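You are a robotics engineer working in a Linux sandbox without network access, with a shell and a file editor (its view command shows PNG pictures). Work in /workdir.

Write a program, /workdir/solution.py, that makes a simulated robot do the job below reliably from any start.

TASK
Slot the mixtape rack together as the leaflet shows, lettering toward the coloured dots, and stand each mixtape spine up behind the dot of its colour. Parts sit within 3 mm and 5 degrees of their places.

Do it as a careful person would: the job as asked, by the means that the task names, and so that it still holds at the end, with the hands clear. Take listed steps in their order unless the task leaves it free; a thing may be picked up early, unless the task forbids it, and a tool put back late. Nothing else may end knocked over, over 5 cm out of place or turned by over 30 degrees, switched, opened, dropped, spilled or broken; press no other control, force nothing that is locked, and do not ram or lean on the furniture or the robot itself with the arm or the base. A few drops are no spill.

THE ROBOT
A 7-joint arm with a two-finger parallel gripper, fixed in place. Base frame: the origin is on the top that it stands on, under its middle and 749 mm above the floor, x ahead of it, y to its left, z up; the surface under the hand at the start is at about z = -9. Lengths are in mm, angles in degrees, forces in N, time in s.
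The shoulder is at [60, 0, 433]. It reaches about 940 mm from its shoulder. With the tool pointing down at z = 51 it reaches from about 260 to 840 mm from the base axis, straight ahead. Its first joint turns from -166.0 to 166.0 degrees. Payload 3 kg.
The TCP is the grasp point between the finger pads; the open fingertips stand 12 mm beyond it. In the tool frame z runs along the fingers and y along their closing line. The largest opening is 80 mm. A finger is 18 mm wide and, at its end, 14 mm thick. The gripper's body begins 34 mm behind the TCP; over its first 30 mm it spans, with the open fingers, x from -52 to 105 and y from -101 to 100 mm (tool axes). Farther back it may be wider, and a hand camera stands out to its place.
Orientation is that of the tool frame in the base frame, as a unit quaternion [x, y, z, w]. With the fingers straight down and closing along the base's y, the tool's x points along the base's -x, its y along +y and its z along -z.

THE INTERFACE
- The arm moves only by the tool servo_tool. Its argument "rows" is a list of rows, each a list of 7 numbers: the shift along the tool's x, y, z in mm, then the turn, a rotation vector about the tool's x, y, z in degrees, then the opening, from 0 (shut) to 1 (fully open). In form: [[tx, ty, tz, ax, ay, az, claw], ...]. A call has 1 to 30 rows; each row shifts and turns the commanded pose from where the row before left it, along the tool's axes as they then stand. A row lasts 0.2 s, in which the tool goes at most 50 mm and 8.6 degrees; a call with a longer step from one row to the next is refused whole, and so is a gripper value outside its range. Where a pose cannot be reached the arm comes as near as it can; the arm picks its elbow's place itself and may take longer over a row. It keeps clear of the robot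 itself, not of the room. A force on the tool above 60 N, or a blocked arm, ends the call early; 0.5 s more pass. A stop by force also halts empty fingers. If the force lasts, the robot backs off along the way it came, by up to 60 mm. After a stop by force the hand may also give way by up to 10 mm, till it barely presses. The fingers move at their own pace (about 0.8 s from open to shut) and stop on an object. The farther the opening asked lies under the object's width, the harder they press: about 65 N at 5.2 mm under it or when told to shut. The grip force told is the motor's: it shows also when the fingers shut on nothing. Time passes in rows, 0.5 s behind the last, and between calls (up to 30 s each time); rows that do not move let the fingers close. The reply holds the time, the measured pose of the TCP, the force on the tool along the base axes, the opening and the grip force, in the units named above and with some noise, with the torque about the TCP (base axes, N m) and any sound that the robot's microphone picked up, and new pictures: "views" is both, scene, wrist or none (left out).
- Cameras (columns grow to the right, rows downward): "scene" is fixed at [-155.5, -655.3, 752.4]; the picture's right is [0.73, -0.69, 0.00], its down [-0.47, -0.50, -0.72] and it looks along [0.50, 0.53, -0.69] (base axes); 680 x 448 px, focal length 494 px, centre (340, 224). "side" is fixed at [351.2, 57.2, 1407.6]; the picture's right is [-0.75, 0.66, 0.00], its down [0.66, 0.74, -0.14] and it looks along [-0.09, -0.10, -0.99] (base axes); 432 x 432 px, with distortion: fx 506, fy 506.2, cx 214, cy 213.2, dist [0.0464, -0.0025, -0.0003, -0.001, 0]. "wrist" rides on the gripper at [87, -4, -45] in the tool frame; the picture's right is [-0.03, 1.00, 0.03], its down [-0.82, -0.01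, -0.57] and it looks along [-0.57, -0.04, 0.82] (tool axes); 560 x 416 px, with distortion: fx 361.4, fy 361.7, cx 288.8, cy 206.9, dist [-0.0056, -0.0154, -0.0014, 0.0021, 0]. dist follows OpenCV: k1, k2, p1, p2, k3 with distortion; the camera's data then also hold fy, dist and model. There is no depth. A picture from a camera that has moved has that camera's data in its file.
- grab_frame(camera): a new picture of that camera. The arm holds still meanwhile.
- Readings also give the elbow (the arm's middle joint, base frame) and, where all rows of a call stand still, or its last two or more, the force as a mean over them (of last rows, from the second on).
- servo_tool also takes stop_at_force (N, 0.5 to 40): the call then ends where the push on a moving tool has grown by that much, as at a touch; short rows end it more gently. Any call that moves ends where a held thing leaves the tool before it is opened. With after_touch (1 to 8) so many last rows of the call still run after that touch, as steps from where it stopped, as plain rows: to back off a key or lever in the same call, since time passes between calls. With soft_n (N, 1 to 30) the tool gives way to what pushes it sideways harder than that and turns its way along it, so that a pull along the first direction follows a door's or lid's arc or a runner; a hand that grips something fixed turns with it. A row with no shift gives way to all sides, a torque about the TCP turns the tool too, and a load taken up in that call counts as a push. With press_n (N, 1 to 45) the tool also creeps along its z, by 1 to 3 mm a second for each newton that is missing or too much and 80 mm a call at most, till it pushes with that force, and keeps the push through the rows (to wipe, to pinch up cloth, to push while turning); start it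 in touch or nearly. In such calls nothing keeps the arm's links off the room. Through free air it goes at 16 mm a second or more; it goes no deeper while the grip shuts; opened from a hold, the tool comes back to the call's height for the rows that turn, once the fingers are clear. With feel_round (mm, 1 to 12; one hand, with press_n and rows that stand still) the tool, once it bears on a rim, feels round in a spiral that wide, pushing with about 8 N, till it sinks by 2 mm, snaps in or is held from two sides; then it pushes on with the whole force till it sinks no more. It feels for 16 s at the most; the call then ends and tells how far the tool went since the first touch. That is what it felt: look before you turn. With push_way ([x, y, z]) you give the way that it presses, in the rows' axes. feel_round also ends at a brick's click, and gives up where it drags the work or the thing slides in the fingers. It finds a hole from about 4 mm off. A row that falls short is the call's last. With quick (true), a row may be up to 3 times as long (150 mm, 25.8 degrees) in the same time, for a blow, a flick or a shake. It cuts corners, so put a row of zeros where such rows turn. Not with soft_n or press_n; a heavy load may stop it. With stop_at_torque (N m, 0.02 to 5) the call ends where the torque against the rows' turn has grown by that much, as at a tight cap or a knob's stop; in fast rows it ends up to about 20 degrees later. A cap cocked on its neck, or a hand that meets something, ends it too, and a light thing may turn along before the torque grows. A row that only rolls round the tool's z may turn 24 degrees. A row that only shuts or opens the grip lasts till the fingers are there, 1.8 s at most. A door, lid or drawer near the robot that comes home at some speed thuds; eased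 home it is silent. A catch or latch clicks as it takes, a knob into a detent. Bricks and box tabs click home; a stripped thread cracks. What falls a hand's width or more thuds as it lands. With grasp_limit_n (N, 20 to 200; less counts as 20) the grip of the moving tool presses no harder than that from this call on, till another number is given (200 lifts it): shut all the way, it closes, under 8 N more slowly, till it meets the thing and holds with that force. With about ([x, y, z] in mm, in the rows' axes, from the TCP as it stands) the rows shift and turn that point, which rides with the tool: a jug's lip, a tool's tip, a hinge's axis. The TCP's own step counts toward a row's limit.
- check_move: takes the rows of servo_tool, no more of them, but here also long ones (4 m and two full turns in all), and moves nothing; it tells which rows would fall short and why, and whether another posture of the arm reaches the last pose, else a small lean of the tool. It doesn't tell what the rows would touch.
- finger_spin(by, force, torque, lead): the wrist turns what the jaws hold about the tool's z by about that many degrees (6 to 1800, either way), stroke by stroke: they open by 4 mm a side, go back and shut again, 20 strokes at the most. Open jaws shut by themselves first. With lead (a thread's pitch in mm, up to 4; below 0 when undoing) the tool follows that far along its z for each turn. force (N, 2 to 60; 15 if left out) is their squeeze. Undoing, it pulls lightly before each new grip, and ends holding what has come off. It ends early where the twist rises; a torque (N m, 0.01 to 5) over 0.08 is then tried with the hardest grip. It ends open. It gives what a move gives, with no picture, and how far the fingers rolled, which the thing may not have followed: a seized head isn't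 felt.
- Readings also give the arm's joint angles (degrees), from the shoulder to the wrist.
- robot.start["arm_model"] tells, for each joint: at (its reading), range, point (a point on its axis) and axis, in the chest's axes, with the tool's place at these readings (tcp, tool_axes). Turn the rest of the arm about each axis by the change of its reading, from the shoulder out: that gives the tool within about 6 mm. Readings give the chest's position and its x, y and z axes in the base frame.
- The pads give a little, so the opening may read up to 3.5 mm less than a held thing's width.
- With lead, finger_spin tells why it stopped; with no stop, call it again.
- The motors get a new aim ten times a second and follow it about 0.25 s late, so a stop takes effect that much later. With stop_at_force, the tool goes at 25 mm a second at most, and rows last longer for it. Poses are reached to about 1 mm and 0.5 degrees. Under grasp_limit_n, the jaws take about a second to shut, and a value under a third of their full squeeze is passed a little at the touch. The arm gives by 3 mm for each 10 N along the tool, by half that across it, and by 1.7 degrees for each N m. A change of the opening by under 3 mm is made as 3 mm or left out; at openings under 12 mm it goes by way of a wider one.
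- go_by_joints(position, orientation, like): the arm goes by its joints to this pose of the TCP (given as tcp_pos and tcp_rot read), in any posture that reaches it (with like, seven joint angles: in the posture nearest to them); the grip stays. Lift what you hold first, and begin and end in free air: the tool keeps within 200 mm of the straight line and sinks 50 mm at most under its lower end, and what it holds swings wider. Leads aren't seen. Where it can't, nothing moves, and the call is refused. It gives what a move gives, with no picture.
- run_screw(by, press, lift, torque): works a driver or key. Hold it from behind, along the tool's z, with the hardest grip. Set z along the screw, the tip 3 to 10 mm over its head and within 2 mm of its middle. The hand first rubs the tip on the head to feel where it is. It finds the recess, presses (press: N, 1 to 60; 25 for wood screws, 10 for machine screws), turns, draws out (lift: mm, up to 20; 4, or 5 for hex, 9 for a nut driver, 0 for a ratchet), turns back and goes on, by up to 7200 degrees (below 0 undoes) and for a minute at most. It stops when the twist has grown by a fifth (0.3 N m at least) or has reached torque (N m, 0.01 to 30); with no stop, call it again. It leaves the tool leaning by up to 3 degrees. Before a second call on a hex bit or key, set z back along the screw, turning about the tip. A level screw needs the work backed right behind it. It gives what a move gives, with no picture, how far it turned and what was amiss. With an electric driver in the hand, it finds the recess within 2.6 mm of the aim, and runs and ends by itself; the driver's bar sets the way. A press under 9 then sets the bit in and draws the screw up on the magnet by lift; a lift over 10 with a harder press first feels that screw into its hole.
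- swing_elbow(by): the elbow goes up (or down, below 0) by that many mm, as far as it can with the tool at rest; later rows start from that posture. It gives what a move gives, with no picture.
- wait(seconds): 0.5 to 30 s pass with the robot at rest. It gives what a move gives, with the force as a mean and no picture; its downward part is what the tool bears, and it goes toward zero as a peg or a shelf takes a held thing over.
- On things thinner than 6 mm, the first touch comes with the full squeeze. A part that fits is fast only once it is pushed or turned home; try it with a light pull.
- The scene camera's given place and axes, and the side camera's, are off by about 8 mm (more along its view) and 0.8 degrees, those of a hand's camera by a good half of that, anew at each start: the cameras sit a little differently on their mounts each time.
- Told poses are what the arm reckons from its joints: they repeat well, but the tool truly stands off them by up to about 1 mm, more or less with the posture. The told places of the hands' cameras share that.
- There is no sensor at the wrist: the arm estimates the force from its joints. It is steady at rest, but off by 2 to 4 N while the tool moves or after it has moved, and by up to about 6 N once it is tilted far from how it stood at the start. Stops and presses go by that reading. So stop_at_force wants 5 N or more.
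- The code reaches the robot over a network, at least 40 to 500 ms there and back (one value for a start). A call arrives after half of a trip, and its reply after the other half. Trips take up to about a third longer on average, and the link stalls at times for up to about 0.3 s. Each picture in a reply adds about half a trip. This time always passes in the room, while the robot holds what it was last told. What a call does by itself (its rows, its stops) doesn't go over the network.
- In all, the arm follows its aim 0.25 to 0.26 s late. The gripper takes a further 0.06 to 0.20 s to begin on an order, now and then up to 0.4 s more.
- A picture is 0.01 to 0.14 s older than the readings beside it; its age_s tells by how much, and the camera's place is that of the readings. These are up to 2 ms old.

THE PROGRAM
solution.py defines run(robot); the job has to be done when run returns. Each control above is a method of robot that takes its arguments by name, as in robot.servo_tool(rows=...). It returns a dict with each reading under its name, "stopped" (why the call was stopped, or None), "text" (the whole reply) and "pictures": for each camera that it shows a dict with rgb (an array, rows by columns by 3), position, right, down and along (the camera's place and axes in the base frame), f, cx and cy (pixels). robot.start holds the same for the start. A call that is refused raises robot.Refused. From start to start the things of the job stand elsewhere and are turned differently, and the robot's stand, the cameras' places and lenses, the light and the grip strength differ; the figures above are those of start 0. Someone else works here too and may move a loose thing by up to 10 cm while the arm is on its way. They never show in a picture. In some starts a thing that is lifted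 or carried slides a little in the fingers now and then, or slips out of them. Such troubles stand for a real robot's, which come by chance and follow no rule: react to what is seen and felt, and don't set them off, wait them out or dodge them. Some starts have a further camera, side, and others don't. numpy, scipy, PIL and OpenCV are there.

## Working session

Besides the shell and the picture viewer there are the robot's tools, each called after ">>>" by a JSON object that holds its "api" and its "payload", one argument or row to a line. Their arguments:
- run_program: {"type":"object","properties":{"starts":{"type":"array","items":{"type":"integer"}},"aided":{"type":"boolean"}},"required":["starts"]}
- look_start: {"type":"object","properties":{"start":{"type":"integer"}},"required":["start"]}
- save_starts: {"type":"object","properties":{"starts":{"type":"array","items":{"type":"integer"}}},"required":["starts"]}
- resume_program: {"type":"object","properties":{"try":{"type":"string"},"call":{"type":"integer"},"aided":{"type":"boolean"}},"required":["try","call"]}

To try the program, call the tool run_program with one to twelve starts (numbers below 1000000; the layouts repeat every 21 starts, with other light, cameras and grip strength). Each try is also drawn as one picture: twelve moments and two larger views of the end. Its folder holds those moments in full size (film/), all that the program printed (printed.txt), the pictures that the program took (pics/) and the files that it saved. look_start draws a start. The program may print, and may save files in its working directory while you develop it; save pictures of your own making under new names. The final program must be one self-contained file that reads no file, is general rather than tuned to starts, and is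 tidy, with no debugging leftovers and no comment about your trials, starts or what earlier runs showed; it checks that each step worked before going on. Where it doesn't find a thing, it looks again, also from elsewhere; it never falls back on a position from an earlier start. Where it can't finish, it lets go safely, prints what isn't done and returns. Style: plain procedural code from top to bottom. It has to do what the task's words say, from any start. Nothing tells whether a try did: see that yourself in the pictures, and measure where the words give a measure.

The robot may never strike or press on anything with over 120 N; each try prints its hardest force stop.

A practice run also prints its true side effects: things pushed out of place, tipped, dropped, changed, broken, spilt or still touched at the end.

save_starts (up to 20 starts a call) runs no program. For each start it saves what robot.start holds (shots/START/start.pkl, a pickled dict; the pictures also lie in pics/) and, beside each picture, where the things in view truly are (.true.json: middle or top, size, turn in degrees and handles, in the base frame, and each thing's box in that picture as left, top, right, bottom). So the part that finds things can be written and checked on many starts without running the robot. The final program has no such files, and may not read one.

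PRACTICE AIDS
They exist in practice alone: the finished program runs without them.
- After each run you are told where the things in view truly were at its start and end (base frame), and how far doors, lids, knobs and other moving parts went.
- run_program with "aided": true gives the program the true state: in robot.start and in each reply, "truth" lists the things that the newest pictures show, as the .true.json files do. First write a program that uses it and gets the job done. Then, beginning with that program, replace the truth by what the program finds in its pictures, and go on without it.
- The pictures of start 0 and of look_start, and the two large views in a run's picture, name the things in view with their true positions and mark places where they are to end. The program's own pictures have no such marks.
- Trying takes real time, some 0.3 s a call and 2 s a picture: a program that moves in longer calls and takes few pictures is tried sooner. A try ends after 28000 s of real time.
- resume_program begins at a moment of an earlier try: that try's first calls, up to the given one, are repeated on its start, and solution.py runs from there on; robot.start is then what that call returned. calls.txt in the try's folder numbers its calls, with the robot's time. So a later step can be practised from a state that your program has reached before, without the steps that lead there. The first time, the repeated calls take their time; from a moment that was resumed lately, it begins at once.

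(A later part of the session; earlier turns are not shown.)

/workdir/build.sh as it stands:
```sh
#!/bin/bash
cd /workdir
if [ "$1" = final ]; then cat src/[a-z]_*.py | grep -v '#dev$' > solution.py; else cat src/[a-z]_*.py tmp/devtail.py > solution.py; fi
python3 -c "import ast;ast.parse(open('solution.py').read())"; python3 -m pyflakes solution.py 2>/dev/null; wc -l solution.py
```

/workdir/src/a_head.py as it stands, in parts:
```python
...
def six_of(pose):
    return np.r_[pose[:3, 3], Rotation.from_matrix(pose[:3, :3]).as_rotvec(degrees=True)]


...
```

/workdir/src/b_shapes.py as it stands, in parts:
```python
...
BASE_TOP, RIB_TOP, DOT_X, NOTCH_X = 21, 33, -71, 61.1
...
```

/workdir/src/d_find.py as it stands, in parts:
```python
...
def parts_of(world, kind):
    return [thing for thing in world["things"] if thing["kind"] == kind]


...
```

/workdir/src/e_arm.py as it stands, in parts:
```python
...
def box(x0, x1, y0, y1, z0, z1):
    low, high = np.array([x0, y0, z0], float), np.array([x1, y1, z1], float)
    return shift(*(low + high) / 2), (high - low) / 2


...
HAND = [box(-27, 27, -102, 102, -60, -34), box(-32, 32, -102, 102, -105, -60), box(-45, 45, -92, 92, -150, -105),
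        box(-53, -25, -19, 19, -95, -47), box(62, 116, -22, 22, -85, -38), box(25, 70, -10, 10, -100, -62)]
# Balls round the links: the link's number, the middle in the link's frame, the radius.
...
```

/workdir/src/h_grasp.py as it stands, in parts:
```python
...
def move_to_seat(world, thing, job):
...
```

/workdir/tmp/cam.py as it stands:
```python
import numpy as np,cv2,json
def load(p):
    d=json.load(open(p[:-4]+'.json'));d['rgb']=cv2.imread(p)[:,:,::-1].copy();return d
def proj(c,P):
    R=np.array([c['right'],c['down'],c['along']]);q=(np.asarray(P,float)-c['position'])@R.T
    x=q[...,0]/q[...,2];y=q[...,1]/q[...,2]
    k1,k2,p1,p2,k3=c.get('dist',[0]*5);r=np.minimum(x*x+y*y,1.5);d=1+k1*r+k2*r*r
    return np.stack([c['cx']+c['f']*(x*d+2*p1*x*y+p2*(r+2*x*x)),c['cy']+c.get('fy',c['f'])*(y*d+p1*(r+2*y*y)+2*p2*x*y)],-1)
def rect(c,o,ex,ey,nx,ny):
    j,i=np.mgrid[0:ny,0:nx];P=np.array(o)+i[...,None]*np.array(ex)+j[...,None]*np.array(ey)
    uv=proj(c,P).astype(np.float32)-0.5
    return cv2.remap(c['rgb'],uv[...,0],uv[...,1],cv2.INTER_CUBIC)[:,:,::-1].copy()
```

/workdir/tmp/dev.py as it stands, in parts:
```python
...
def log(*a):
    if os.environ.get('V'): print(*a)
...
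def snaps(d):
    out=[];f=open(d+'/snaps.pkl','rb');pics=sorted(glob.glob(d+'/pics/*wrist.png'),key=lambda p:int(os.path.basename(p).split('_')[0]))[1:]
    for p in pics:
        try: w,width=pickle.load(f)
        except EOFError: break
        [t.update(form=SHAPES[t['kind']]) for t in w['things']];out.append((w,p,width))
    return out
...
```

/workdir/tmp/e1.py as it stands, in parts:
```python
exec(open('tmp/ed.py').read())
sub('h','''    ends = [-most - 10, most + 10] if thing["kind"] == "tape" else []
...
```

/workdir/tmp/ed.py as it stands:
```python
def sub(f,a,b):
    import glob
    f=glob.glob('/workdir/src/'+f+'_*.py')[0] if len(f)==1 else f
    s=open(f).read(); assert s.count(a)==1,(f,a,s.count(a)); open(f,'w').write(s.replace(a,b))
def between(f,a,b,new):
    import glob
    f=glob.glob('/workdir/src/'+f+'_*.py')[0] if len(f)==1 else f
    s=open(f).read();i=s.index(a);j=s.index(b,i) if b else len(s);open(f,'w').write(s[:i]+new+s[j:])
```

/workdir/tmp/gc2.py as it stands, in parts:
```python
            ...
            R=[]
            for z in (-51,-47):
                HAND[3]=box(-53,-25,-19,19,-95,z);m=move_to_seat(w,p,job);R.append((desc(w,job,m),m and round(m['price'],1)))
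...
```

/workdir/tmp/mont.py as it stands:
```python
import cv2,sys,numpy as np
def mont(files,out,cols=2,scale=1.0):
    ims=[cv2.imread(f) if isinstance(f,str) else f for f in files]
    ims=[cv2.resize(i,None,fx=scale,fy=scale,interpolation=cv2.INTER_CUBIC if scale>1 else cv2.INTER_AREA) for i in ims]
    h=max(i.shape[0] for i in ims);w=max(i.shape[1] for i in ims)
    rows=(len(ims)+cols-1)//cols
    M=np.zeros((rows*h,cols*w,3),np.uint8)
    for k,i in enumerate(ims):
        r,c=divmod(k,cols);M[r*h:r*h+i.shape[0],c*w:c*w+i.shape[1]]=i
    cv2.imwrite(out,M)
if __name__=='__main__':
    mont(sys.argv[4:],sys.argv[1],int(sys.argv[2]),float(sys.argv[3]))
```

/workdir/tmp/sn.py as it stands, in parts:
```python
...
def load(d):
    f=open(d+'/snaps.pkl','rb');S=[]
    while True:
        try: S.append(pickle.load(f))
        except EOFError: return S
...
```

View /workdir/runs/049_start147/film.png

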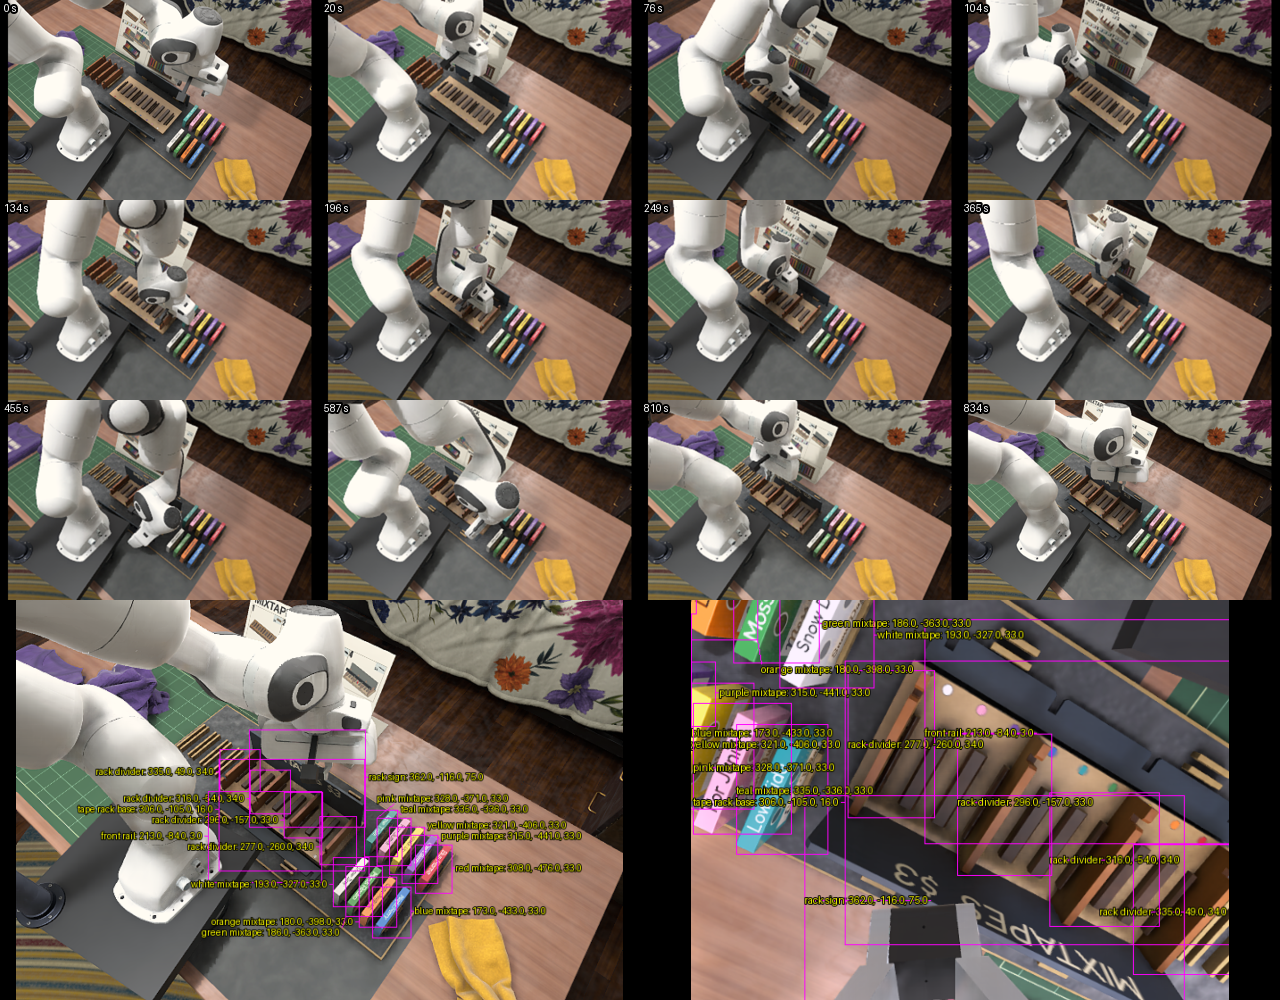

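```bash
cd /workdir && sed -n 10,32p runs/049_start134/calls.txt | cut -c1-260; sed -n '/^def feel/,/^def [a-z_]*(/p' src/g_survey.py; grep -n "press(" src/*.py; grep -l "passed its limit" runs/*/log.txt | wc -l; grep -H -B1 -A1 "passed its limit" runs/0{2[5-9],3,4}*/log.txt | sed 's/the force on the tool passed its limit//; s/(the readings.*measured on//' | cut -c1-170
```

```text
10 13.6 s grab_frame
11 31.2 s go_by_joints
12 31.2 s grab_frame
13 34.3 s go_by_joints
14 34.3 s grab_frame
15 37.0 s go_by_joints
16 37.1 s grab_frame
17 39.6 s go_by_joints
18 39.6 s grab_frame
19 42.9 s go_by_joints
20 42.9 s grab_frame
21 44.7 s go_by_joints
22 44.8 s grab_frame
23 51.3 s servo_tool
24 53.8 s go_by_joints
25 56.1 s servo_tool
26 61.2 s servo_tool
27 62.2 s servo_tool
28 63.5 s servo_tool
29 64.4 s servo_tool
30 66.0 s servo_tool
31 77.2 s servo_tool
32 78.8 s go_by_joints
def feel_level(robot, world, views):
    """Touches a rib of the base, which gives its height more surely than pictures do, and fits the camera to that."""
    base = world["base"]
    find_parts(world, views, 0.55)
    world.update(floor=world["level"], headroom=TRAVEL_HEIGHT)
    rib = base["pose"] @ shift(0, BAYS[3] / 2 * world["scale"], RIB_TOP * world["scale"])
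    error = press(robot, world, base, rib, 8, 26)
    log("level", world["level"], "touch", error)  #dev
    world["mount"] = shift(*np.mean([view["tool"][2, :3] for view in views], 0) * error) @ world["mount"]
    for view in views:
        view.update(slack=np.eye(4), camera=view["tool"] @ world["mount"])
    base.update(guess("base", raised(base["pose"], error), (8, 8, 0.3, 0.1, 0.1, 3)))
    fit(world, views, [base], reaches=(7, 5, 3, 5, 3, 2, 2), calibrate=True)
    world.update(things=[base], level=base["pose"][2, 3])


def survey(robot, world):
src/g_survey.py:108:    error = press(robot, world, base, rib, 8, 26)
src/g_survey.py:200:    for other in itertools.compress(world["things"], rides):
src/i_work.py:60:def press(robot, world, thing, spot, force, doubt):
src/i_work.py:374:        press(robot, world, part, spot, force, 6 + off[:, 2].max())
36
runs/026_start51/log.txt-  misfit [-0.9 0.2 1.7 -0.9 -0.0 1.6]
runs/026_start51/log.txt:  !! 490.3 {'stopped in row 16': ' at 62 N (the readings are from after the stop); the commanded pose is now the measured o [295.1, -201.3, 82.5]
runs/026_start51/log.txt-  felt [inf -1.1 -0.9]
--
runs/026_start51/log.txt-  misfit [-1.2 0.2 0.6 -1.2 0.0 2.1]
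runs/026_start51/log.txt:  !! 528.2 {'stopped in row 18': ' at 66 N (the readings are from after the stop); the commanded pose is now the measured o [269.2, -83.0, 82.7]
runs/026_start51/log.txt-  felt [inf -0.8 -0.8]
--
runs/026_start54/log.txt-  end [0.3 0.2 -6.9 0.1 -0.0 -0.0] STOP [0.1, 0.8, 0.4]
runs/026_start54/log.txt:  !! 734.1 {'stopped in row 25': ' at 67 N (the readings are from after the stop); the commanded pose is now the measured o [309.5, -26.1, 83.6]
runs/026_start54/log.txt:  pressed sway [-0.6 0.2 -0.2 -0.0 -0.4 0.8] stopped in row 25:  at 67 N e [-0.8, 2.8, -5.4]
runs/026_start54/log.txt- snap 61 t 741.5
--
runs/026_start59/log.txt-cand tape 0.35 0.94 81 [194.2 -456.3 2.5 -0.1 0.0 -6.2]
runs/026_start59/log.txt:  !! 57.7 {'stopped in row 8': ' at 60 N  [304.2, -98.0, 48.0]
runs/026_start59/log.txt-  felt [inf 1.6 1.8]
--
runs/029_start64/log.txt-cand divider 0.32 0.95 253 [313.0 48.2 -0.5 0.1 0.5 174.4]
runs/029_start64/log.txt:  !! 76.8 {'stopped in row 16': ' at 60 N (the readings are from after the stop); the commanded pose is now the measured o [280.2, -294.9, 44.6]
runs/029_start64/log.txt:  !! 80.5 {'stopped in row 9': ' at 60 N  [279.3, -294.7, 43.7]
runs/029_start64/log.txt-  felt [inf 1.1 0.2 0.0]
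--
runs/029_start66/log.txt-cand divider 0.3 0.82 229 [272.7 162.4 9.4 -0.1 1.0 -174.6]
runs/029_start66/log.txt:  !! 74.1 {'stopped in row 16': ' at 60 N (the readings are from after the stop); the commanded pose is now the measured o [308.1, -143.6, 53.6]
runs/029_start66/log.txt-  felt [inf -0.4 -0.5]
--
runs/030_start65/log.txt-cand tape 0.38 0.96 108 [1.3 -444.2 2.9 -0.2 -0.0 148.8]
runs/030_start65/log.txt:  !! 77.8 {'stopped in row 4': ' at 60 N  [222.6, -222.8, 47.8]
runs/030_start65/log.txt-  felt [inf 0.2 0.2]
--
runs/030_start69/log.txt-cand tape 0.37 0.98 91 [469.3 -466.3 8.8 -0.1 0.0 9.4]
runs/030_start69/log.txt:  !! 79.3 {'stopped in row 5': ' at 60 N  [317.3, -94.4, 53.9]
runs/030_start69/log.txt-  felt [inf -0.1 0.2]
--
runs/031_start72/log.txt-  end [0.9 1.2 -0.9 -0.3 0.0 -0.2] STOP [5.2, -3.4, -4.5]
runs/031_start72/log.txt:  !! 1173.7 {'stopped in row 1': ' at 60 N  [338.6, -71.8, 91.5]
runs/031_start72/log.txt- snap 107 t 1177.7
--
runs/031_start82/log.txt-cand divider 0.34 0.91 267 [258.2 252.8 0.2 0.1 -1.2 -166.0]
runs/031_start82/log.txt:  !! 65.8 {'stopped in row 22': ' at 60 N (the readings are from after the stop); the commanded pose is now the measured o [336.4, -85.4, 44.5]
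runs/031_start82/log.txt:  !! 66.4 {'stopped in row 1': ' at 60 N  [336.3, -85.4, 44.3]
runs/031_start82/log.txt-  felt [inf 0.1 -0.0]
--
runs/031_start84/log.txt-  refit divider  [-0.3 -0.7 0.7 -0.3 -0.1 0.2] 0.84 346
runs/031_start84/log.txt:  !! 528.9 {'stopped in row 18': ' at 60 N (the readings are from after the stop); the commanded pose is now the measured o [375.7, 106.3, 28.6]
runs/031_start84/log.txt:  dragged [99.0 35.1 -0.0] [67.6 25.1 -15.7] stopped in row 18:  at 60 N e [0.0, -1.8, 1.8]
runs/031_start84/log.txt- snap 57 t 533.4
--
runs/031_start86/log.txt-  end [0.1 -0.0 0.9 0.1 -0.2 0.2] STOP [2.2, -2.7, -7.2]
runs/031_start86/log.txt:  !! 1375.6 {'stopped in row 1': ' at 100 N (the readings are from after the stop); the commanded pose is now the measured o [207.7, -275.6, 87.3
runs/031_start86/log.txt- snap 110 t 1379.7
--
runs/033_start90/log.txt-  other posture [32.8 17.6 14.4 172.0 24.3 -10.2 -127.2] [30.4 18.6 20.9 170.2 40.7 -10.0 -140.0]
runs/033_start90/log.txt:  !! 875.1 {'stopped in row 4': ' at 60 N  [275.2, 184.6, 37.9]
runs/033_start90/log.txt:  dragged [72.3 34.2 -0.0] [7.6 3.7 0.1] stopped in row 4:  at 60 N e [-0.9, -0.1, 0.2]
runs/033_start90/log.txt- snap 83 t 881.9
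--
runs/033_start90/log.txt-  refit tape  [-8.0 -0.0 -2.3 -0.1 -0.1 -0.2] 0.79 138
runs/033_start90/log.txt:  !! 916.2 {'stopped in row 4': ' at 69 N  [302.7, 197.4, 37.7]
runs/033_start90/log.txt:  dragged [72.3 34.2 -0.0] [35.1 16.9 0.1] stopped in row 4:  at 69 N e [-0.7, -0.7, -0.4]
runs/033_start90/log.txt-  other posture [-24.5 -0.2 65.7 159.5 -4.3 39.5 -9.8] [-43.9 -0.8 85.3 159.5 -3.0 39.4 -11.0]
--
runs/033_start90/log.txt-  other posture [34.5 17.4 12.6 172.0 22.9 -9.7 -126.2] [30.3 18.7 20.9 170.2 40.7 -10.1 -140.0]
runs/033_start90/log.txt:  !! 1034.1 {'stopped in row 4': ' at 61 N  [274.4, 184.2, 37.9]
runs/033_start90/log.txt:  dragged [72.3 34.2 -0.0] [6.8 3.4 0.1] stopped in row 4:  at 61 N e [0.1, -1.2, 0.3]
runs/033_start90/log.txt- snap 107 t 1040.8
--
runs/033_start91/log.txt-  end [0.1 -0.4 0.4 -0.1 -0.1 0.0] STOP [0.6, 0.1, -1.3]
runs/033_start91/log.txt:  !! 817.8 {'stopped in row 2': ' at 60 N  [269.0, -219.7, 89.3]
runs/033_start91/log.txt- snap 66 t 821.5
--
runs/033_start95/log.txt-cand divider 0.36 0.93 244 [316.8 -56.0 8.3 0.2 0.9 172.9]
runs/033_start95/log.txt:  !! 77.6 {'stopped in row 22': ' at 60 N (the readings are from after the stop); the commanded pose is now the measured o [274.3, -402.8, 53.2]
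runs/033_start95/log.txt-  felt [inf 0.5 0.4]
--
runs/033_start99/log.txt-cand tape 0.34 0.92 94 [258.1 -499.7 1.7 -0.3 -0.1 -14.3]
runs/033_start99/log.txt:  !! 83.7 {'stopped in row 23': ' at 60 N (the readings are from after the stop); the commanded pose is now the measured o [275.2, -128.7, 46.2]
runs/033_start99/log.txt:  !! 86.1 {'stopped in row 4': ' at 60 N  [276.0, -129.0, 45.9]
runs/033_start99/log.txt-  felt [inf -0.1 -0.4]
--
runs/034_start103/log.txt-  stuck [-0.2, 2.9, 3.6] 6.8 STOP
runs/034_start103/log.txt:  !! 453.8 {'stopped in row 3': ' at 60 N  [336.5, 180.7, 53.1]
runs/034_start103/log.txt:  stuck [-0.2, 0.8, -1.0] 6.8 stopped in row 3:  at 60 N e
runs/034_start103/log.txt-  stuck [-1.7, 4.7, -0.2] 6.8 STOP
--
runs/034_start104/log.txt-cand tape 0.31 1.0 65 [231.7 47.7 3.9 0.1 -0.0 0.4]
runs/034_start104/log.txt:  !! 72.3 {'stopped in row 21': ' at 60 N (the readings are from after the stop); the commanded pose is now the measured o [306.1, -269.4, 49.5]
runs/034_start104/log.txt:  !! 75.1 {'stopped in row 5': ' at 60 N  [305.7, -269.5, 49.7]
runs/034_start104/log.txt-  felt [inf 1.1 1.3]
--
runs/034_start105/log.txt-  refit tape  [0.4 0.4 -0.1 -0.1 -0.1 0.3] 0.78 154
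runs/034_start105/log.txt:  !! 2940.8 {'stopped in row 3': ' at 60 N  [410.7, 186.5, 28.5]
runs/034_start105/log.txt:  dragged [79.8 6.3 -0.0] [49.1 4.8 -0.1] stopped in row 3:  at 60 N e [0.0, 0.0, -1.0]
runs/034_start105/log.txt- snap 350 t 2945.1
--
runs/034_start106/log.txt-  refit tape  [-0.1 0.1 -0.0 -0.3 0.1 0.2] 0.77 137
runs/034_start106/log.txt:  !! 1860.7 {'stopped in row 3': ' at 60 N  [353.6, -4.5, 28.4]
runs/034_start106/log.txt:  dragged [65.1 -46.5 -0.1] [42.9 -30.3 -0.2] stopped in row 3:  at 60 N e [-0.6, -1.4, 0.2]
runs/034_start106/log.txt- snap 212 t 1865.7
--
runs/034_start106/log.txt-  refit tape  [3.8 -0.8 -0.9 -0.1 0.4 0.5] 0.8 138
runs/034_start106/log.txt:  !! 2441.6 {'stopped in row 5': ' at 60 N  [311.1, -20.0, 28.5]
runs/034_start106/log.txt:  dragged [79.6 -7.8 -0.1] [8.1 -0.1 0.1] stopped in row 5:  at 60 N e [1.0, -0.1, 1.2]
runs/034_start106/log.txt- snap 281 t 2446.8
--
runs/034_start107/log.txt-  refit tape  [-0.2 0.2 -0.5 -0.3 -0.0 -0.2] 0.8 156
runs/034_start107/log.txt:  !! 3023.3 {'stopped in row 5': ' at 60 N  [411.3, 58.3, 32.2]
runs/034_start107/log.txt:  dragged [94.4 89.4 0.0] [6.2 5.9 -0.1] stopped in row 5:  at 60 N e [-1.0, -1.3, -1.5]
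runs/034_start107/log.txt- snap 326 t 3027.9
--
runs/034_start116/log.txt-cand divider 0.36 0.89 277 [316.5 -56.5 8.6 0.4 1.5 173.0]
runs/034_start116/log.txt:  !! 75.3 {'stopped in row 5': ' at 60 N  [273.9, -401.7, 53.6]
runs/034_start116/log.txt-  felt [inf 0.2 1.8 0.5 0.1]
--
runs/035_start104/log.txt-cand tape 0.33 1.0 65 [231.8 47.7 3.8 0.0 -0.1 0.4]
runs/035_start104/log.txt:  !! 73.8 {'stopped in row 2': ' at 60 N  [305.5, -269.3, 49.6]
runs/035_start104/log.txt-  felt [inf 1.3 1.4]
--
runs/035_start104/log.txt-  pressed 30 [0.6 -0.0 -0.8 -0.0 -0.1 -0.0] STOP [-1.5, -0.8, 0.5]
runs/035_start104/log.txt:  !! 1945.4 {'stopped in row 18': ' at 60 N (the readings are from after the stop); the commanded pose is now the measured o [329.9, -178.3, 84.
runs/035_start104/log.txt:  pressed 40 [-3.8 -0.1 1.6 0.1 -0.3 0.1] stopped in row 18:  at 60 N e [-0.8, -1.0, 0.0]
runs/035_start104/log.txt- snap 180 t 1950.4
--
runs/035_start112/log.txt-cand divider 0.35 0.94 262 [344.9 132.5 8.0 0.1 0.9 171.3]
runs/035_start112/log.txt:  !! 64.7 {'stopped in row 23': ' at 60 N (the readings are from after the stop); the commanded pose is now the measured o [292.4, -205.5, 51.5]
runs/035_start112/log.txt:  !! 68.0 {'stopped in row 1': ' at 60 N  [293.6, -206.1, 50.8]
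runs/035_start112/log.txt-  felt [inf -0.3 -1.0 -1.0]
--
runs/035_start113/log.txt-cand divider 0.29 0.82 253 [311.5 14.7 13.9 1.3 -0.3 -12.7]
runs/035_start113/log.txt:  !! 70.3 {'stopped in row 2': ' at 60 N  [254.1, -235.3, 50.3]
runs/035_start113/log.txt-  felt [inf -7.8 -8.1]
--
runs/035_start114/log.txt-cand divider 0.31 0.91 265 [273.0 184.0 0.5 0.1 -1.6 -167.6]
runs/035_start114/log.txt:  !! 69.9 {'stopped in row 1': ' at 60 N  [350.0, -167.1, 50.4]
runs/035_start114/log.txt-  felt [inf 4.7 4.7]
--
runs/036_start115/log.txt-cand tape 0.32 0.97 100 [240.6 24.1 6.3 -0.0 0.1 -3.6]
runs/036_start115/log.txt:  !! 79.2 {'stopped in row 1': ' at 60 N  [297.9, -267.5, 50.6]
runs/036_start115/log.txt:  !! 86.2 {'stopped in row 4': ' at 60 N  [296.9, -266.5, 50.6]
runs/036_start115/log.txt-  felt [inf -1.0 0.4 -0.8 -0.6]
--
runs/036_start119/log.txt-cand tape 0.41 0.92 78 [283.3 -386.4 4.7 0.1 -0.5 -176.9]
runs/036_start119/log.txt:  !! 83.2 {'stopped in row 4': ' at 60 N  [336.7, -2.7, 49.2]
runs/036_start119/log.txt-  felt [inf -0.5 -0.3]
--
runs/037_start123/log.txt-cand divider 0.22 0.91 268 [307.8 182.6 4.0 -1.1 0.1 -1.3]
runs/037_start123/log.txt:  !! 78.2 {'stopped in row 25': ' at 62 N (the readings are from after the stop); the commanded pose is now the measured o [300.9, -158.0, 44.9]
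runs/037_start123/log.txt:  !! 81.5 {'stopped in row 2': ' at 60 N  [300.1, -158.7, 44.8]
runs/037_start123/log.txt-  felt [inf -3.2 -3.1]
--
runs/037_start131/log.txt-cand tape 0.38 0.92 83 [9.8 -432.9 5.2 0.1 -0.1 -31.0]
runs/037_start131/log.txt:  !! 80.8 {'stopped in row 4': ' at 62 N  [236.8, -211.2, 49.8]
runs/037_start131/log.txt-  felt [inf -0.8 -0.7]
--
runs/038_start1014/log.txt-cand divider 0.39 0.92 264 [262.8 204.7 8.5 1.0 0.2 10.9]
runs/038_start1014/log.txt:  !! 72.2 {'stopped in row 22': ' at 60 N (the readings are from after the stop); the commanded pose is now the measured o [317.8, -94.3, 54.0]
runs/038_start1014/log.txt-  felt [inf 0.8 0.5]
--
runs/038_start1020/log.txt-  end [0.1 0.3 -0.1 0.2 -0.4 0.2] STOP [0.8, 0.3, -2.1]
runs/038_start1020/log.txt:  !! 1551.2 {'stopped in row 1': ' at 60 N  [317.7, -240.5, 83.3]
runs/038_start1020/log.txt- snap 127 t 1555.1
--
runs/038_start1022/log.txt-cand tape 0.4 0.98 86 [431.1 -396.7 3.5 -0.2 0.1 3.0]
runs/038_start1022/log.txt:  !! 66.1 {'stopped in row 23': ' at 60 N (the readings are from after the stop); the commanded pose is now the measured o [335.5, -3.1, 48.8]
runs/038_start1022/log.txt-  felt [inf 0.3 0.3]
--
runs/049_start134/log.txt-cand divider 0.35 0.92 246 [330.0 102.3 6.2 -0.3 0.2 -12.7]
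runs/049_start134/log.txt:  !! 63.5 {'stopped in row 4': ' at 60 N  [253.6, -237.7, 50.7]
runs/049_start134/log.txt-  felt [inf -0.2 0.2]
```

```bash
cd /workdir && sed -n 1,175p src/g_survey.py
```

```text
# ---------------------------------------------------------------- looking round

# Views of the kit: the point looked at in the base's frame, the distance, the bearing and the slant.
BASE_VIEWS = [(10, 0, 370, 180, 8), (-10, 0, 350, 0, 12)]
PART_VIEWS = [(0, 270, 340, 0, 12), (0, 230, 360, -90, 22), (0, -210, 340, -90, 22), (0, -300, 340, 0, 12),
              (0, -250, 360, 90, 22), (0, 210, 340, 90, 22)]
ALL_SIDES = (0, 90, 180, -90)


def base_in(world, view, near):
    """The bare base as one picture of the hand camera shows it near a point, or None."""
    scales = world["scale"] * np.array([0.94, 0.98, 1.02, 1.06])
    for likeness, pose, scale in base_candidates(view, near, 400, range(0, 180, 3), scales, 3)[:4]:
        eye = view["camera"][:3, 3]
        base = guess("base", shift(*(pose[:3, 3] - eye) * (world["scale"] / scale - 1)) @ pose, (6, 6, 15, 0.7, 0.7, 2))
        fit(world, [view], [base], reaches=(5, 5, 3, 3, 2, 2))
        log("base_in", round(likeness, 2), round(base["match"], 2), round(base["shown"]), six_of(base["pose"]))  #dev
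        if likeness > 0.35 and base["match"] > 0.65 and base["shown"] > 100:
            return base["pose"]
    return None


def find_base(robot, world):
    """Looks where the fixed cameras suggest the base, and then all round."""
    hints = [base_candidates(view_of(robot.grab_frame(camera=name)["pictures"][name]), (300, 0, 0), 720,
                             range(0, 180, 4), [world["scale"]], 4)[0]
             for name in robot.start["pictures"] if name != "wrist"]
    places = [pose for _, pose, _ in sorted(hints, key=lambda hint: -hint[0])]
    for place in places + [turn(z=angle) @ shift(x=430) for angle in (0, -40, 40, -80, 80)]:
        outward = np.degrees(np.arctan2(place[1, 3], place[0, 3]))
        bearing = heading(place) + 180 * (np.cos(np.radians(heading(place) - outward)) < 0)
        view = look(robot, world, place[:3, 3], 430, bearing, 15)
        pose = base_in(world, view, place[:3, 3]) if view else None
        if pose is not None:
            return pose, view
    raise Trouble("the rack's base is nowhere to be seen")


def patch_colours(world, views, points):
    """The colours at some points, for each picture that shows most of them."""
    seen = [visible(world, view, points, world["things"]) for view in views]
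    return [colours_at(view, project(view, points[None, shown]))[0] + 1
            for view, shown in zip(views, seen) if shown.mean() > 0.6]


def ring_colour(world, views, base, bay, radius):
    """The colour on a circle round the middle of a bay's dot."""
    angles = np.arange(12) * np.pi / 6
    ring = np.c_[DOT_X + radius * np.cos(angles), bay + radius * np.sin(angles), np.full(12, BASE_TOP)]
    return typical(patch_colours(world, views, moved(base, ring * world["scale"])))


def typical(patches):
    """The usual colour of a patch, from those pictures in which glare washes it out least."""
    colours = sorted((np.median(patch, 0) for patch in patches), key=lambda colour: -np.ptp(np.log(colour)))
    return np.median(colours[:2], 0) if colours else np.ones(3)


def dottiness(world, views, base):
    return np.median([np.ptp(np.log(ring_colour(world, views, base, bay, 2)
                                    / ring_colour(world, views, base, bay, 7.5)))
                      for bay in BAYS])


def views_of(robot, world, frame, plan):
    views = [look(robot, world, moved(frame, [(x, y, 30)])[0], distance, heading(frame) + bearing, slant)
             for x, y, distance, bearing, slant in plan]
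    return [view for view in views if view]


def calibrated(world, views, scale):
    """Copies of the world and the views with base, scale and camera mount fitted, from a guess of the scale."""
    world, views = dict(world, scale=scale), [dict(view) for view in views]
    base, hits = guess("base", world["kit"], BASE_SPREAD), []
    for number, view in enumerate(views):
        pose = base_in(world, view, world["kit"][:3, 3])
        if pose is not None:
            alone = guess("base", pose @ turn(z=180 * (apart(pose, world["kit"])[1] > 90)), BASE_SPREAD)
            hits += [(number, 0, dict(hit, thing=base)) for _, _, hit in all_hits(world, [view], [alone], [], 2)]
    for reach in (100, 10, 2):
        adjust(world, views, [base], hits, reach, True)
    fit(world, views, [base], reaches=(4, 2.5, 2), calibrate=True)
    log("calibrated", scale, round(world["scale"], 3), round(base["pose"][2, 3], 1), round(base["match"], 3))  #dev
    return dict(world, base=base, things=[base], level=base["pose"][2, 3]), views


def measure_base(robot, world):
    """Finds the base and its front, and measures on it the kit's scale and how the hand camera truly sits."""
    pose, view = find_base(robot, world)
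    pose = max((pose, pose @ turn(z=180)), key=lambda way_round: dottiness(world, [view], way_round))
    kit = shift(*pose[:3, 3]) @ turn(z=heading(pose))
    world.update(kit=kit, floor=kit[2, 3] + 125)
    views = [view] + views_of(robot, world, kit, BASE_VIEWS)
    best, views = max((calibrated(world, views, scale) for scale in np.arange(0.91, 1.04, 0.02)),
                      key=lambda attempt: attempt[0]["base"]["match"])
    if len(views) < 2 or best["base"]["match"] < 0.7:
        raise Trouble("the pictures of the base don't agree")
    world.update(best, floor=best["level"] + 125)
    return views


def feel_level(robot, world, views):
    """Touches a rib of the base, which gives its height more surely than pictures do, and fits the camera to that."""
    base = world["base"]
    find_parts(world, views, 0.55)
    world.update(floor=world["level"], headroom=TRAVEL_HEIGHT)
    rib = base["pose"] @ shift(0, BAYS[3] / 2 * world["scale"], RIB_TOP * world["scale"])
    error = press(robot, world, base, rib, 8, 26)
    log("level", world["level"], "touch", error)  #dev
    world["mount"] = shift(*np.mean([view["tool"][2, :3] for view in views], 0) * error) @ world["mount"]
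    for view in views:
        view.update(slack=np.eye(4), camera=view["tool"] @ world["mount"])
    base.update(guess("base", raised(base["pose"], error), (8, 8, 0.3, 0.1, 0.1, 3)))
    fit(world, views, [base], reaches=(7, 5, 3, 5, 3, 2, 2), calibrate=True)
    world.update(things=[base], level=base["pose"][2, 3])


def survey(robot, world):
    """Finds the base, the parts and the colours of the mixtapes and the dots."""
    views = measure_base(robot, world)
    base, clearest = world["base"], world["base"]["match"]
    views += views_of(robot, world, base["pose"], PART_VIEWS)
    fit(world, views, [base], reaches=(6, 4, 2.5, 2), calibrate=True)
    world["level"] = base["pose"][2, 3]
    feel_level(robot, world, views)
    if base["match"] < clearest - 0.07:
        raise Trouble("the pictures of the base don't agree with what was felt")
    world["good match"] = 0.86 * base["match"]
    for least in (world["good match"], 0.7):
        find_parts(world, views, least)
        fit(world, views, world["things"], reaches=(3, 2, 2), calibrate=True)
    world.update(kit=base["pose"], level=base["pose"][2, 3], floor=base["pose"][2, 3])
    log("mount", six_of(inverse(world["told_mount"]) @ world["mount"]), round(world["scale"], 3), six_of(base["pose"]), [round(float(t["match"]), 2) for t in world["things"]])  #dev
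    read_tapes(world, views)
    read_dots(robot, world, views)
    dump(world, views)  #dev


def read_dots(robot, world, views):
    """Takes the dots' colours. Two that look alike in full light are looked at closely, till the hand shades them."""
    base = world["base"]["pose"]
    for count, (slant, bearing) in enumerate(itertools.product((35, 12, 50), (180, 0, 90, -90, 135, -45, 45, -135))):
        world["dots"] = tints([ring_colour(world, views, base, bay, 1.2) for bay in BAYS])
        unlike, pair = min((np.linalg.norm(world["dots"][a] - world["dots"][b]), (a, b))
                           for a, b in itertools.combinations(range(len(BAYS)), 2))
        log("dots", unlike, pair)  #dev
        if unlike > 0.25:
            break
        x, y = np.array([DOT_X, BAYS[pair[count % 2]]]) * world["scale"]
        views += views_of(robot, world, base, [(x, y, 160, bearing, slant)])


def forget(world, thing):
    world["things"] = [other for other in world["things"] if other is not thing]


def rack_shape(world):
    """The base with all that is set in it, as one shape."""
    back = inverse(placed(world, world["base"], None))
    return shape([dict(part, frame=back @ placed(world, thing, None) @ part["frame"]) for thing in world["things"]
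                  if thing is world["base"] or thing.get("job") for part in thing["form"]["prisms"]])


def evidence(thing):
    return thing["shown"] * (thing["match"] - 0.5)


def has_slid(unmoved, slid):
    """Whether a held part, which may be half hidden, fits clearly better where it would be after a slide."""
    mended = unmoved["shown"] * (1 - unmoved["match"]) - slid["shown"] * (1 - slid["match"])
    return mended > 0.6 and slid["match"] > unmoved["match"] + 0.12


def refit(world, views, thing, spread, nudges=(), least=0.6, enough=0):
    """Measures a thing afresh where it is believed to be and, if it matches poorly, at places nudged from there.
```

```bash
cd /workdir && python3 - <<'E'
exec(open('tmp/dev.py').read())
rows=pickle.load(open('tmp/gx.pkl','rb'))
for run,p in (('031_start72',(338.6,-71.8)),('031_start86',(207.7,-275.6)),('033_start91',(269,-219.7)),('038_start1020',(317.7,-240.5))):
    r=min([r for r in rows if r['run']==run],key=lambda r:np.linalg.norm(r['tcp']-p));rel=r['rel']
    print(run,r['bay'],'sign' if rel[0,0]>0 else 'dots',round(np.degrees(np.arctan2(-rel[0,2],-rel[2,2]))),rel[:3,3],r['z'],np.linalg.norm(r['tcp']-p))
E
sed -i 's/for z in (-51,-47)/for z in (-47,-42)/' tmp/gc2.py
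(timeout 500 python3 tmp/gc2.py 037 049_start143 > tmp/o1.txt & timeout 500 python3 tmp/gc2.py 038 049_start138 049_start140 > tmp/o2.txt; wait); cat tmp/o1.txt tmp/o2.txt
```

```text
031_start72 2 sign 11 [  6.92 111.64  85.91] [0.9] 6.865857557508793
031_start86 6 dots 0 [ 14.57 -33.98  84.91] [-0.9] 6.952697318307465
033_start91 5 sign -10 [-21.15  -0.15  81.98] [-0.4] 6.300000000000011
038_start1020 8 dots 0 [   0.36 -104.79   79.92] [0.1] 7.006425622241344
037_start125 3 (('sign', -30, -7), 7.9) (('sign', -30, 0), 8.7)
037_start125 8 (('sign', -30, -28), 10.4) (('sign', -30, -21), 11.7)
037_start126 9 (('dots', 0, 7), 2.7) (('dots', 0, -14), 2.7)
037_start127 2 (('dots', 0, 7), 4.5) (('dots', 10, -14), 4.8)
037_start129 5 (('dots', 0, 28), 11.0) (('sign', 10, 14), 11.5)
037_start130 5 (('sign', -30, -35), 12.0) (('sign', -30, -28), 12.2)
037_start130 8 (('sign', -30, -28), 9.7) (('sign', -20, -35), 10.7)
Counter({True: 113, False: 7})
038_start1014 6 (('dots', 0, 7), 3.9) (('dots', 0, -7), 4.2)
038_start1018 5 (('sign', -30, -35), 12.0) (('sign', -30, -28), 12.4)
038_start1018 5 (('sign', -30, -21), 9.1) (('sign', -20, -28), 10.8)
038_start1020 6 (('dots', 0, 14), 4.2) (('sign', 10, 7), 4.3)
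038_start1020 9 (('dots', 0, 0), 2.1) (('dots', 0, -21), 2.3)
049_start138 9 (('dots', 0, -7), 1.2) (('dots', 0, -14), 1.4)
Counter({True: 129, False: 6})
```

```bash
cd /workdir && python3 - <<'E'
exec(open('tmp/ed.py').read())
sub('e','box(-53, -25, -19, 19, -95, -47)','box(-53, -25, -19, 19, -95, -43)')
E
cat tmp/plan2.py | head -70; ls shots | wc -l
```

```text
import sys;A=sys.argv[1:];sys.argv=sys.argv[:1]
exec(open('tmp/plan.py').read())
def recover(w,part,job):
    out=[]
    for _ in range(8):
        t0=time.time()
        move=move_to_seat(w,part,job)
        if move: out.append(sim_move(w,part,move,seats(w,job)[move['goal']])+' SEAT');break
        places=standing_places(w,part)
        move=best_move(w,part,all_grips(w,part),places,[]) if places else None
        if not move and (st:=(freeing_stroke(w,part,[]) or (0,None))[1]) is not None:
            out.append('DRAG%s'%(st@w['kit'][:3,:2]).round());part['pose']=shift(*st)@part['pose'];continue
        if not move and kind=='tape' and 'DEFER' not in out:
            out.append('DEFER');free=[b for b in BAYS if b!=job['at'][1] and not any(t.get('job') and t['job']['at'][1]==b for t in parts_of(w,'tape'))]
            for t,b in zip([t for t in parts_of(w,'tape') if t is not part and not t.get('job')],free): t.update(job=job,pose=seats(w,dict(job,at=(0,b)))[0])
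            continue
        if not move: out.append('NOGRIP(%d places, %.0fs)'%(len(places),time.time()-t0));break
        pl=places[move['goal']][1];sl=180-tilt(move['from']@move['hold'])
        out.append('[%.0fs span%.0f slant%.0f '%(time.time()-t0,move['span'],sl)+sim_move(w,part,move,pl)+' tilt%.0f at %s]'%(tilt(pl),(inverse(w['kit'])@pl)[:2,3].round()))
    return ' '.join(out)
kind='tape'
if A[0]=='real':
    for w,views in pickle.load(open('tmp/fallen.pkl','rb')):
        w['bad spots']=[];t=w['things'][-1];job=[j for j in mkjobs()[6:] if not any(t.get('job') and t['job']['at']==j['at'] for t in parts_of(w,'tape'))][0]
        print(recover(w,t,job),flush=True)
else:
  kind=A[0]
  for s in map(int,A[1:]):
    w=full_shot(s);jobs=mkjobs();rng=np.random.default_rng(int(os.environ.get('SEED',0))+s)
    for t,b in zip(parts_of(w,'tape'),rng.permutation(9)): t['bay']=BAYS[b]
    n=rng.integers(6,15) if kind=='tape' else rng.integers(4)
    for job in jobs[:n]:
        p=part_for(w,job)
        if p: p.update(job=job,pose=seats(w,job)[0])
    job=jobs[n];part=part_for(w,job)
    if not part: continue
    L,T,H=size_of(w,kind);home=(inverse(w['kit'])@part['pose'])[:2,3]
    while True:
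        x,y=home+rng.normal(0,70,2);z=0 if abs(x)<165 and abs(y)<412 else -9
        part['pose']=w['kit']@shift(x,y,z+T/2)@turn(z=rng.uniform(0,360))@turn(x=90)@shift(z=-H/2)
        if box_gap([np.eye(4)],[bounds(w,part)],tray_boxes(w))[0]<0: part['pose']=raised(part['pose'],10)
        if box_gap([np.eye(4)],[bounds(w,part)],obstacles(dict(w,floor=-99),part))[0]>0: break
    print(s,n,round(x),round(y),part['pose'][:2,3].round(),recover(w,part,job),flush=True)
21
```

```bash
cd /workdir && cat tmp/plan.py | cut -c1-220 | tail -32; cat > tmp/gc3.py <<'E'
exec(open('tmp/dev.py').read())
import re,collections
def desc(m): return m and (six_of(m['hold'])[0].round().item(),round(np.degrees(np.arcsin(m['hold'][0,2]))),round(float(m['price']),1))
C=collections.Counter()
for d in sum([sorted(glob.glob('runs/'+a+'*')) for a in sys.argv[1:]],[]):
    S=snaps(d);L=open(d+'/log.txt').read().split('\n');n=0;done=set()
    for l in L:
        if l.startswith(' snap'): n=int(l.split()[1])
        if l.startswith(('take rail','take sign')) and n<len(S) and l[5:9] not in done:
            k=l[5:9];done.add(k);w=S[n][0];w['posture']=S[n-1][0]['posture'];w.setdefault('bad spots',[])
            p=parts_of(w,k)[0]
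            job=dict(kind=k,at=(NOTCH_X*(1 if k=='sign' else -1),0));job['failed grips']=[]
            R=[]
            for z in (-51,-43):
                HAND[3]=box(-53,-25,-19,19,-95,z);R.append(desc(move_to_seat(w,p,job)))
            same=R[1] and R[0][:2]==R[1][:2];C[same]+=1
            if not same: print(d[5:],int(d.split('start')[1])%21,k,*R,flush=True)
print(C)
E
(timeout 550 python3 tmp/gc3.py 037 036 035 > tmp/o1.txt 2>&1 & timeout 550 python3 tmp/gc3.py 038 049 048 > tmp/o2.txt 2>&1; wait); cat tmp/o1.txt tmp/o2.txt
```

```text
    return w
def sim_move(w,part,move,goal):
    kind=part['kind'];hold=move['hold'];note=''
    A=ladder(w,kind,hold,move['from'],move['way'])[1]
    w['opening']=44
    r0=route(w,A[:5][-1],135) or route(w,A[:5][-1],0) or route(w,A[:5][-1],0,60)
    if r0 is None: note+='NOROUTETO'
    w['posture']=A[-1];part.update(held=True,pose=inverse(hold));w['opening']=0
    B=ladder(w,kind,hold,goal,WAY_IN)[1]
    r=route(w,B[-1],135)
    if r is None:
        r=route(w,B[-1],0) or route(w,B[-1],0,60);note+='LOW' if r else 'NOROUTE'
    part.update(held=False,pose=goal);w['posture']=B[:5][-1]
    return '%s%.0f/%dp%d%s%s'%(kind[0],move['price'],len(r or []),round((180-tilt(goal@hold))/10),'F' if abs(B[-1][4])>100 else '',note)
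def mkjobs():
    return [dict(kind=k,at=at,**{'failed grips':[]}) for k,at in [("divider",(0, y)) for y in SLOTS]+[("sign",(NOTCH_X, 0)), ("rail",(-NOTCH_X, 0))]+[("tape",(0, y)) for y in BAYS]]
if __name__=='__main__':
  for s in map(int,sys.argv[1:]):
    w=full_shot(s);t0=time.time();out=[];jobs=mkjobs()
    rng=np.random.default_rng(int(os.environ.get('SEED',0))+s)
    for t,b in zip(parts_of(w,'tape'),rng.permutation(9)): t['bay']=BAYS[b]
    def do(job):
        part=part_for(w,job)
        if not part: return
        move=move_to_seat(w,part,job)
        if not move: out.append('NOGRIP');part.update(job=job,pose=seats(w,job)[0]);return
        room=finger_room(w,part,move['from']@move['hold'],move['round'])
        out.append(sim_move(w,part,move,seats(w,job)[move['goal']]));part['job']=job
        if os.environ.get('R'): out[-1]+='(%g,%g)'%(room,finger_room(w,part,part['pose']@move['hold'],move['span']))
    for job in jobs[:6]: do(job)
    for job in sorted(jobs[6:],key=lambda j:-urgency(w,j)): do(job)
    print(s,round(time.time()-t0),' '.join(out),flush=True)
Counter({True: 47})
049_start140 14 rail (90.0, -30, 15.6) (105.0, -30, 15.9)
Counter({True: 51, False: 1})
```

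```bash
cd /workdir && (timeout 570 python3 tmp/plan.py 0 1 2 3 4 5 6 7 8 9 10 > tmp/o1.txt 2>&1 & timeout 570 python3 tmp/plan.py 11 12 13 14 15 16 17 18 19 20 > tmp/o2.txt 2>&1; wait); cat tmp/o1.txt tmp/o2.txt | cut -c1-200; ./build.sh final; python3 tmp/lint.py; cp solution.py tmp/final_050.py
```

```text
0 62 d3/1p1 d4/1p1 d3/1p1 d1/1p0 s2/2p0 r19/1p3 t9/2p1 t6/2p1 t6/2p1 t9/2p1 t4/2p1 t4/1p1 t4/1p1 t5/1p1 t3/1p0
1 27 d4/1p2 d4/1p2 d4/1p2 d5/1p2 s1/2p0 r1/1p0 t1/2p0 t4/2p1 t5/1p1 t8/2p1 t1/2p0 t1/2p0 t5/2p1 t1/2p0 t1/1p0
2 53 d4/1p2 d4/1p2 d3/1p0 d1/1p0 s2/2p0 r8/1p2 t10/2p1 t8/2p1 t7/2p1 t5/2p1 t5/2p1 t4/1p1 t2/2p0 t2/1p0 t5/2p1
3 48 d6/1p2 d5/1p2 d4/1p1 d3/1p1 s2/2p0 r7/1p1 t10/2p2 t10/2p2 t8/1p1 t10/2p1 t9/2p1 t2/2p0 t2/1p0 t1/1p0 t1/1p0
4 50 d0/1p0 d1/1p0 d3/1p1 d5/1p2 s19/3p1F r1/1p0 t12/2p3 t7/1p3 t5/1p2 t2/1p0 t6/1p2 t10/2p3 t4/1p2 t4/1p2 t5/1p2
Traceback (most recent call last):
  File "/workdir/tmp/plan.py", line 32, in <module>
    w=full_shot(s);t0=time.time();out=[];jobs=mkjobs()
  File "/workdir/tmp/plan.py", line 4, in full_shot
    st,things,scale=shot(s)
                    ~~~~^^^
  File "<string>", line 22, in shot
FileNotFoundError: [Errno 2] No such file or directory: '/workdir/shots/5/start.pkl'
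11 14 d2/1p0 d3/1p1 d4/1p1 d4/1p1 s1/2p0 r0/1p0 t1/2p0 t2/1p0 t3/1p1 t5/2p1 t1/2p0 t1/2p0 t5/2p1 t1/1p0 t14/1p2
12 54 d5/1p2 d5/1p2 d4/1p1 d3/1p1 s2/2p0 r7/1p2 t11/3p0F t9/3p1 t7/2p1 t4/1p1 t13/3p1F t3/2p0 t2/2p0 t5/2p1 t1/1p0
13 13 d1/1p0 d3/1p0 d3/1p1 d3/1p1 s2/2p0 r0/1p0 t1/1p0 t2/1p0 t3/1p1 t1/1p0 t4/2p1 t1/2p0 t6/2p2 t10/2p3 t4/2p1
14 61 d2/1p0 d3/1p1 d3/1p1 d1/1p0 s2/2p0 r15/3p2 t3/2p0 t9/2p1 t6/2p1 t10/2p1 t6/1p1 t6/2p1 t4/2p1 t4/2p1 t2/1p0
15 83 d5/1p2 d6/1p2 d4/1p1 d1/1p0 s3/2p0 r11/1p3 t10/3p0F t11/2p2 t10/2p2 t10/2p2 t8/2p1 t13/2p2 t10/2p1 t4/1p1 t2/1p0
Traceback (most recent call last):
  File "/workdir/tmp/plan.py", line 32, in <module>
    w=full_shot(s);t0=time.time();out=[];jobs=mkjobs()
  File "/workdir/tmp/plan.py", line 4, in full_shot
    st,things,scale=shot(s)
                    ~~~~^^^
  File "<string>", line 22, in shot
FileNotFoundError: [Errno 2] No such file or directory: '/workdir/shots/16/start.pkl'
2043 solution.py
unused {'run'}
long []
```

```bash
cd /workdir && R=$(ls shots | sort -n | grep -vxE '0|1|2|3|4|11|12|13|14|15' | tr '\n' ' '); echo $R; set -- $R; (timeout 570 python3 tmp/plan.py ${@:1:5} > tmp/o1.txt 2>&1 & timeout 570 python3 tmp/plan.py ${@:6} > tmp/o2.txt 2>&1; wait); cat tmp/o1.txt tmp/o2.txt | cut -c1-200; grep -c "#dev\|log(" solution.py
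```

```text
6 7 8 9 10 17 18 19 20 21 26
6 55 d6/1p2 d5/1p2 d4/1p1 d2/1p0 s3/2p0 r9/1p2 t18/2p1F t9/2p2 t9/3p1 t5/2p1 t5/2p1 t5/1p1 t2/2p0 t7/2p0 t1/1p0
7 38 d4/1p2 d4/1p1 d3/1p1 d2/1p0 s2/2p0 r7/1p0 t2/2p0 t6/2p1 t4/2p1 t6/1p1 t10/2p1 t8/2p1 t1/2p0 t1/1p0 t1/1p0
8 42 d6/1p2 d5/1p2 d4/1p2 d3/1p1 s2/2p0 r6/1p2 t3/2p0 t10/2p1 t7/1p1 t11/2p1 t4/2p1 t2/2p0 t1/2p0 t1/1p0 t5/2p1
9 35 d5/1p2 d5/1p2 d4/1p1 d3/1p1 s2/2p0 r5/1p2 t5/2p1 t4/1p1 t5/1p1 t8/2p1 t2/2p0 t1/1p0 t6/2p1 t1/1p0 t1/2p0
10 42 d0/1p0 d1/1p0 d2/1p0 d4/1p2 s12/2p0LOW r0/1p0 t11/2p3 t8/2p3 t7/1p3 t6/1p2 t2/1p0 t3/1p0 t11/2p3 t4/1p1 t5/1p2
17 75 d5/1p2 d5/1p2 d3/1p1 d1/1p0 s3/2p0 r12/1p3 t7/1p1 t8/2p2 t8/2p2 t8/1p1 t7/1p1 t10/2p1 t4/2p1 t8/2p1 t2/1p0
18 57 d5/1p2 d5/1p1 d3/1p1 d2/1p0 s2/2p0 r7/1p1 t9/2p2 t10/2p1 t7/3p1 t5/1p1 t4/2p1 t9/2p1 t2/2p0 t1/1p0 t5/2p1
19 43 d5/1p2 d5/1p1 d3/1p1 d2/1p0 s2/2p0 r7/1p1 t1/1p0 t9/2p2 t13/2p2 t8/3p1 t12/2p1 t4/1p1 t2/1p0 t1/1p0 t1/1p0
20 36 d1/1p0 d1/1p0 d2/1p0 d5/1p2 s8/2p1 r1/1p0 t4/1p0 t8/1p3 t9/2p3 t8/2p3 t3/1p0 t10/2p3 t3/1p0 t4/1p1 t14/2p4
21 68 d3/1p1 d4/1p1 d3/1p1 d1/1p0 s2/2p0 r19/1p3 t4/2p1 t5/1p1 t7/2p1 t6/2p1 t4/2p1 t4/1p1 t9/2p1 t5/1p1 t8/2p1
26 48 d5/1p2 d4/1p1 d2/1p0 d1/1p0 s2/2p0 r9/1p2 t5/2p1 t10/2p1 t6/2p1 t9/2p1 t6/1p1 t5/1p1 t2/1p0 t1/1p0 t1/1p0
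5
```

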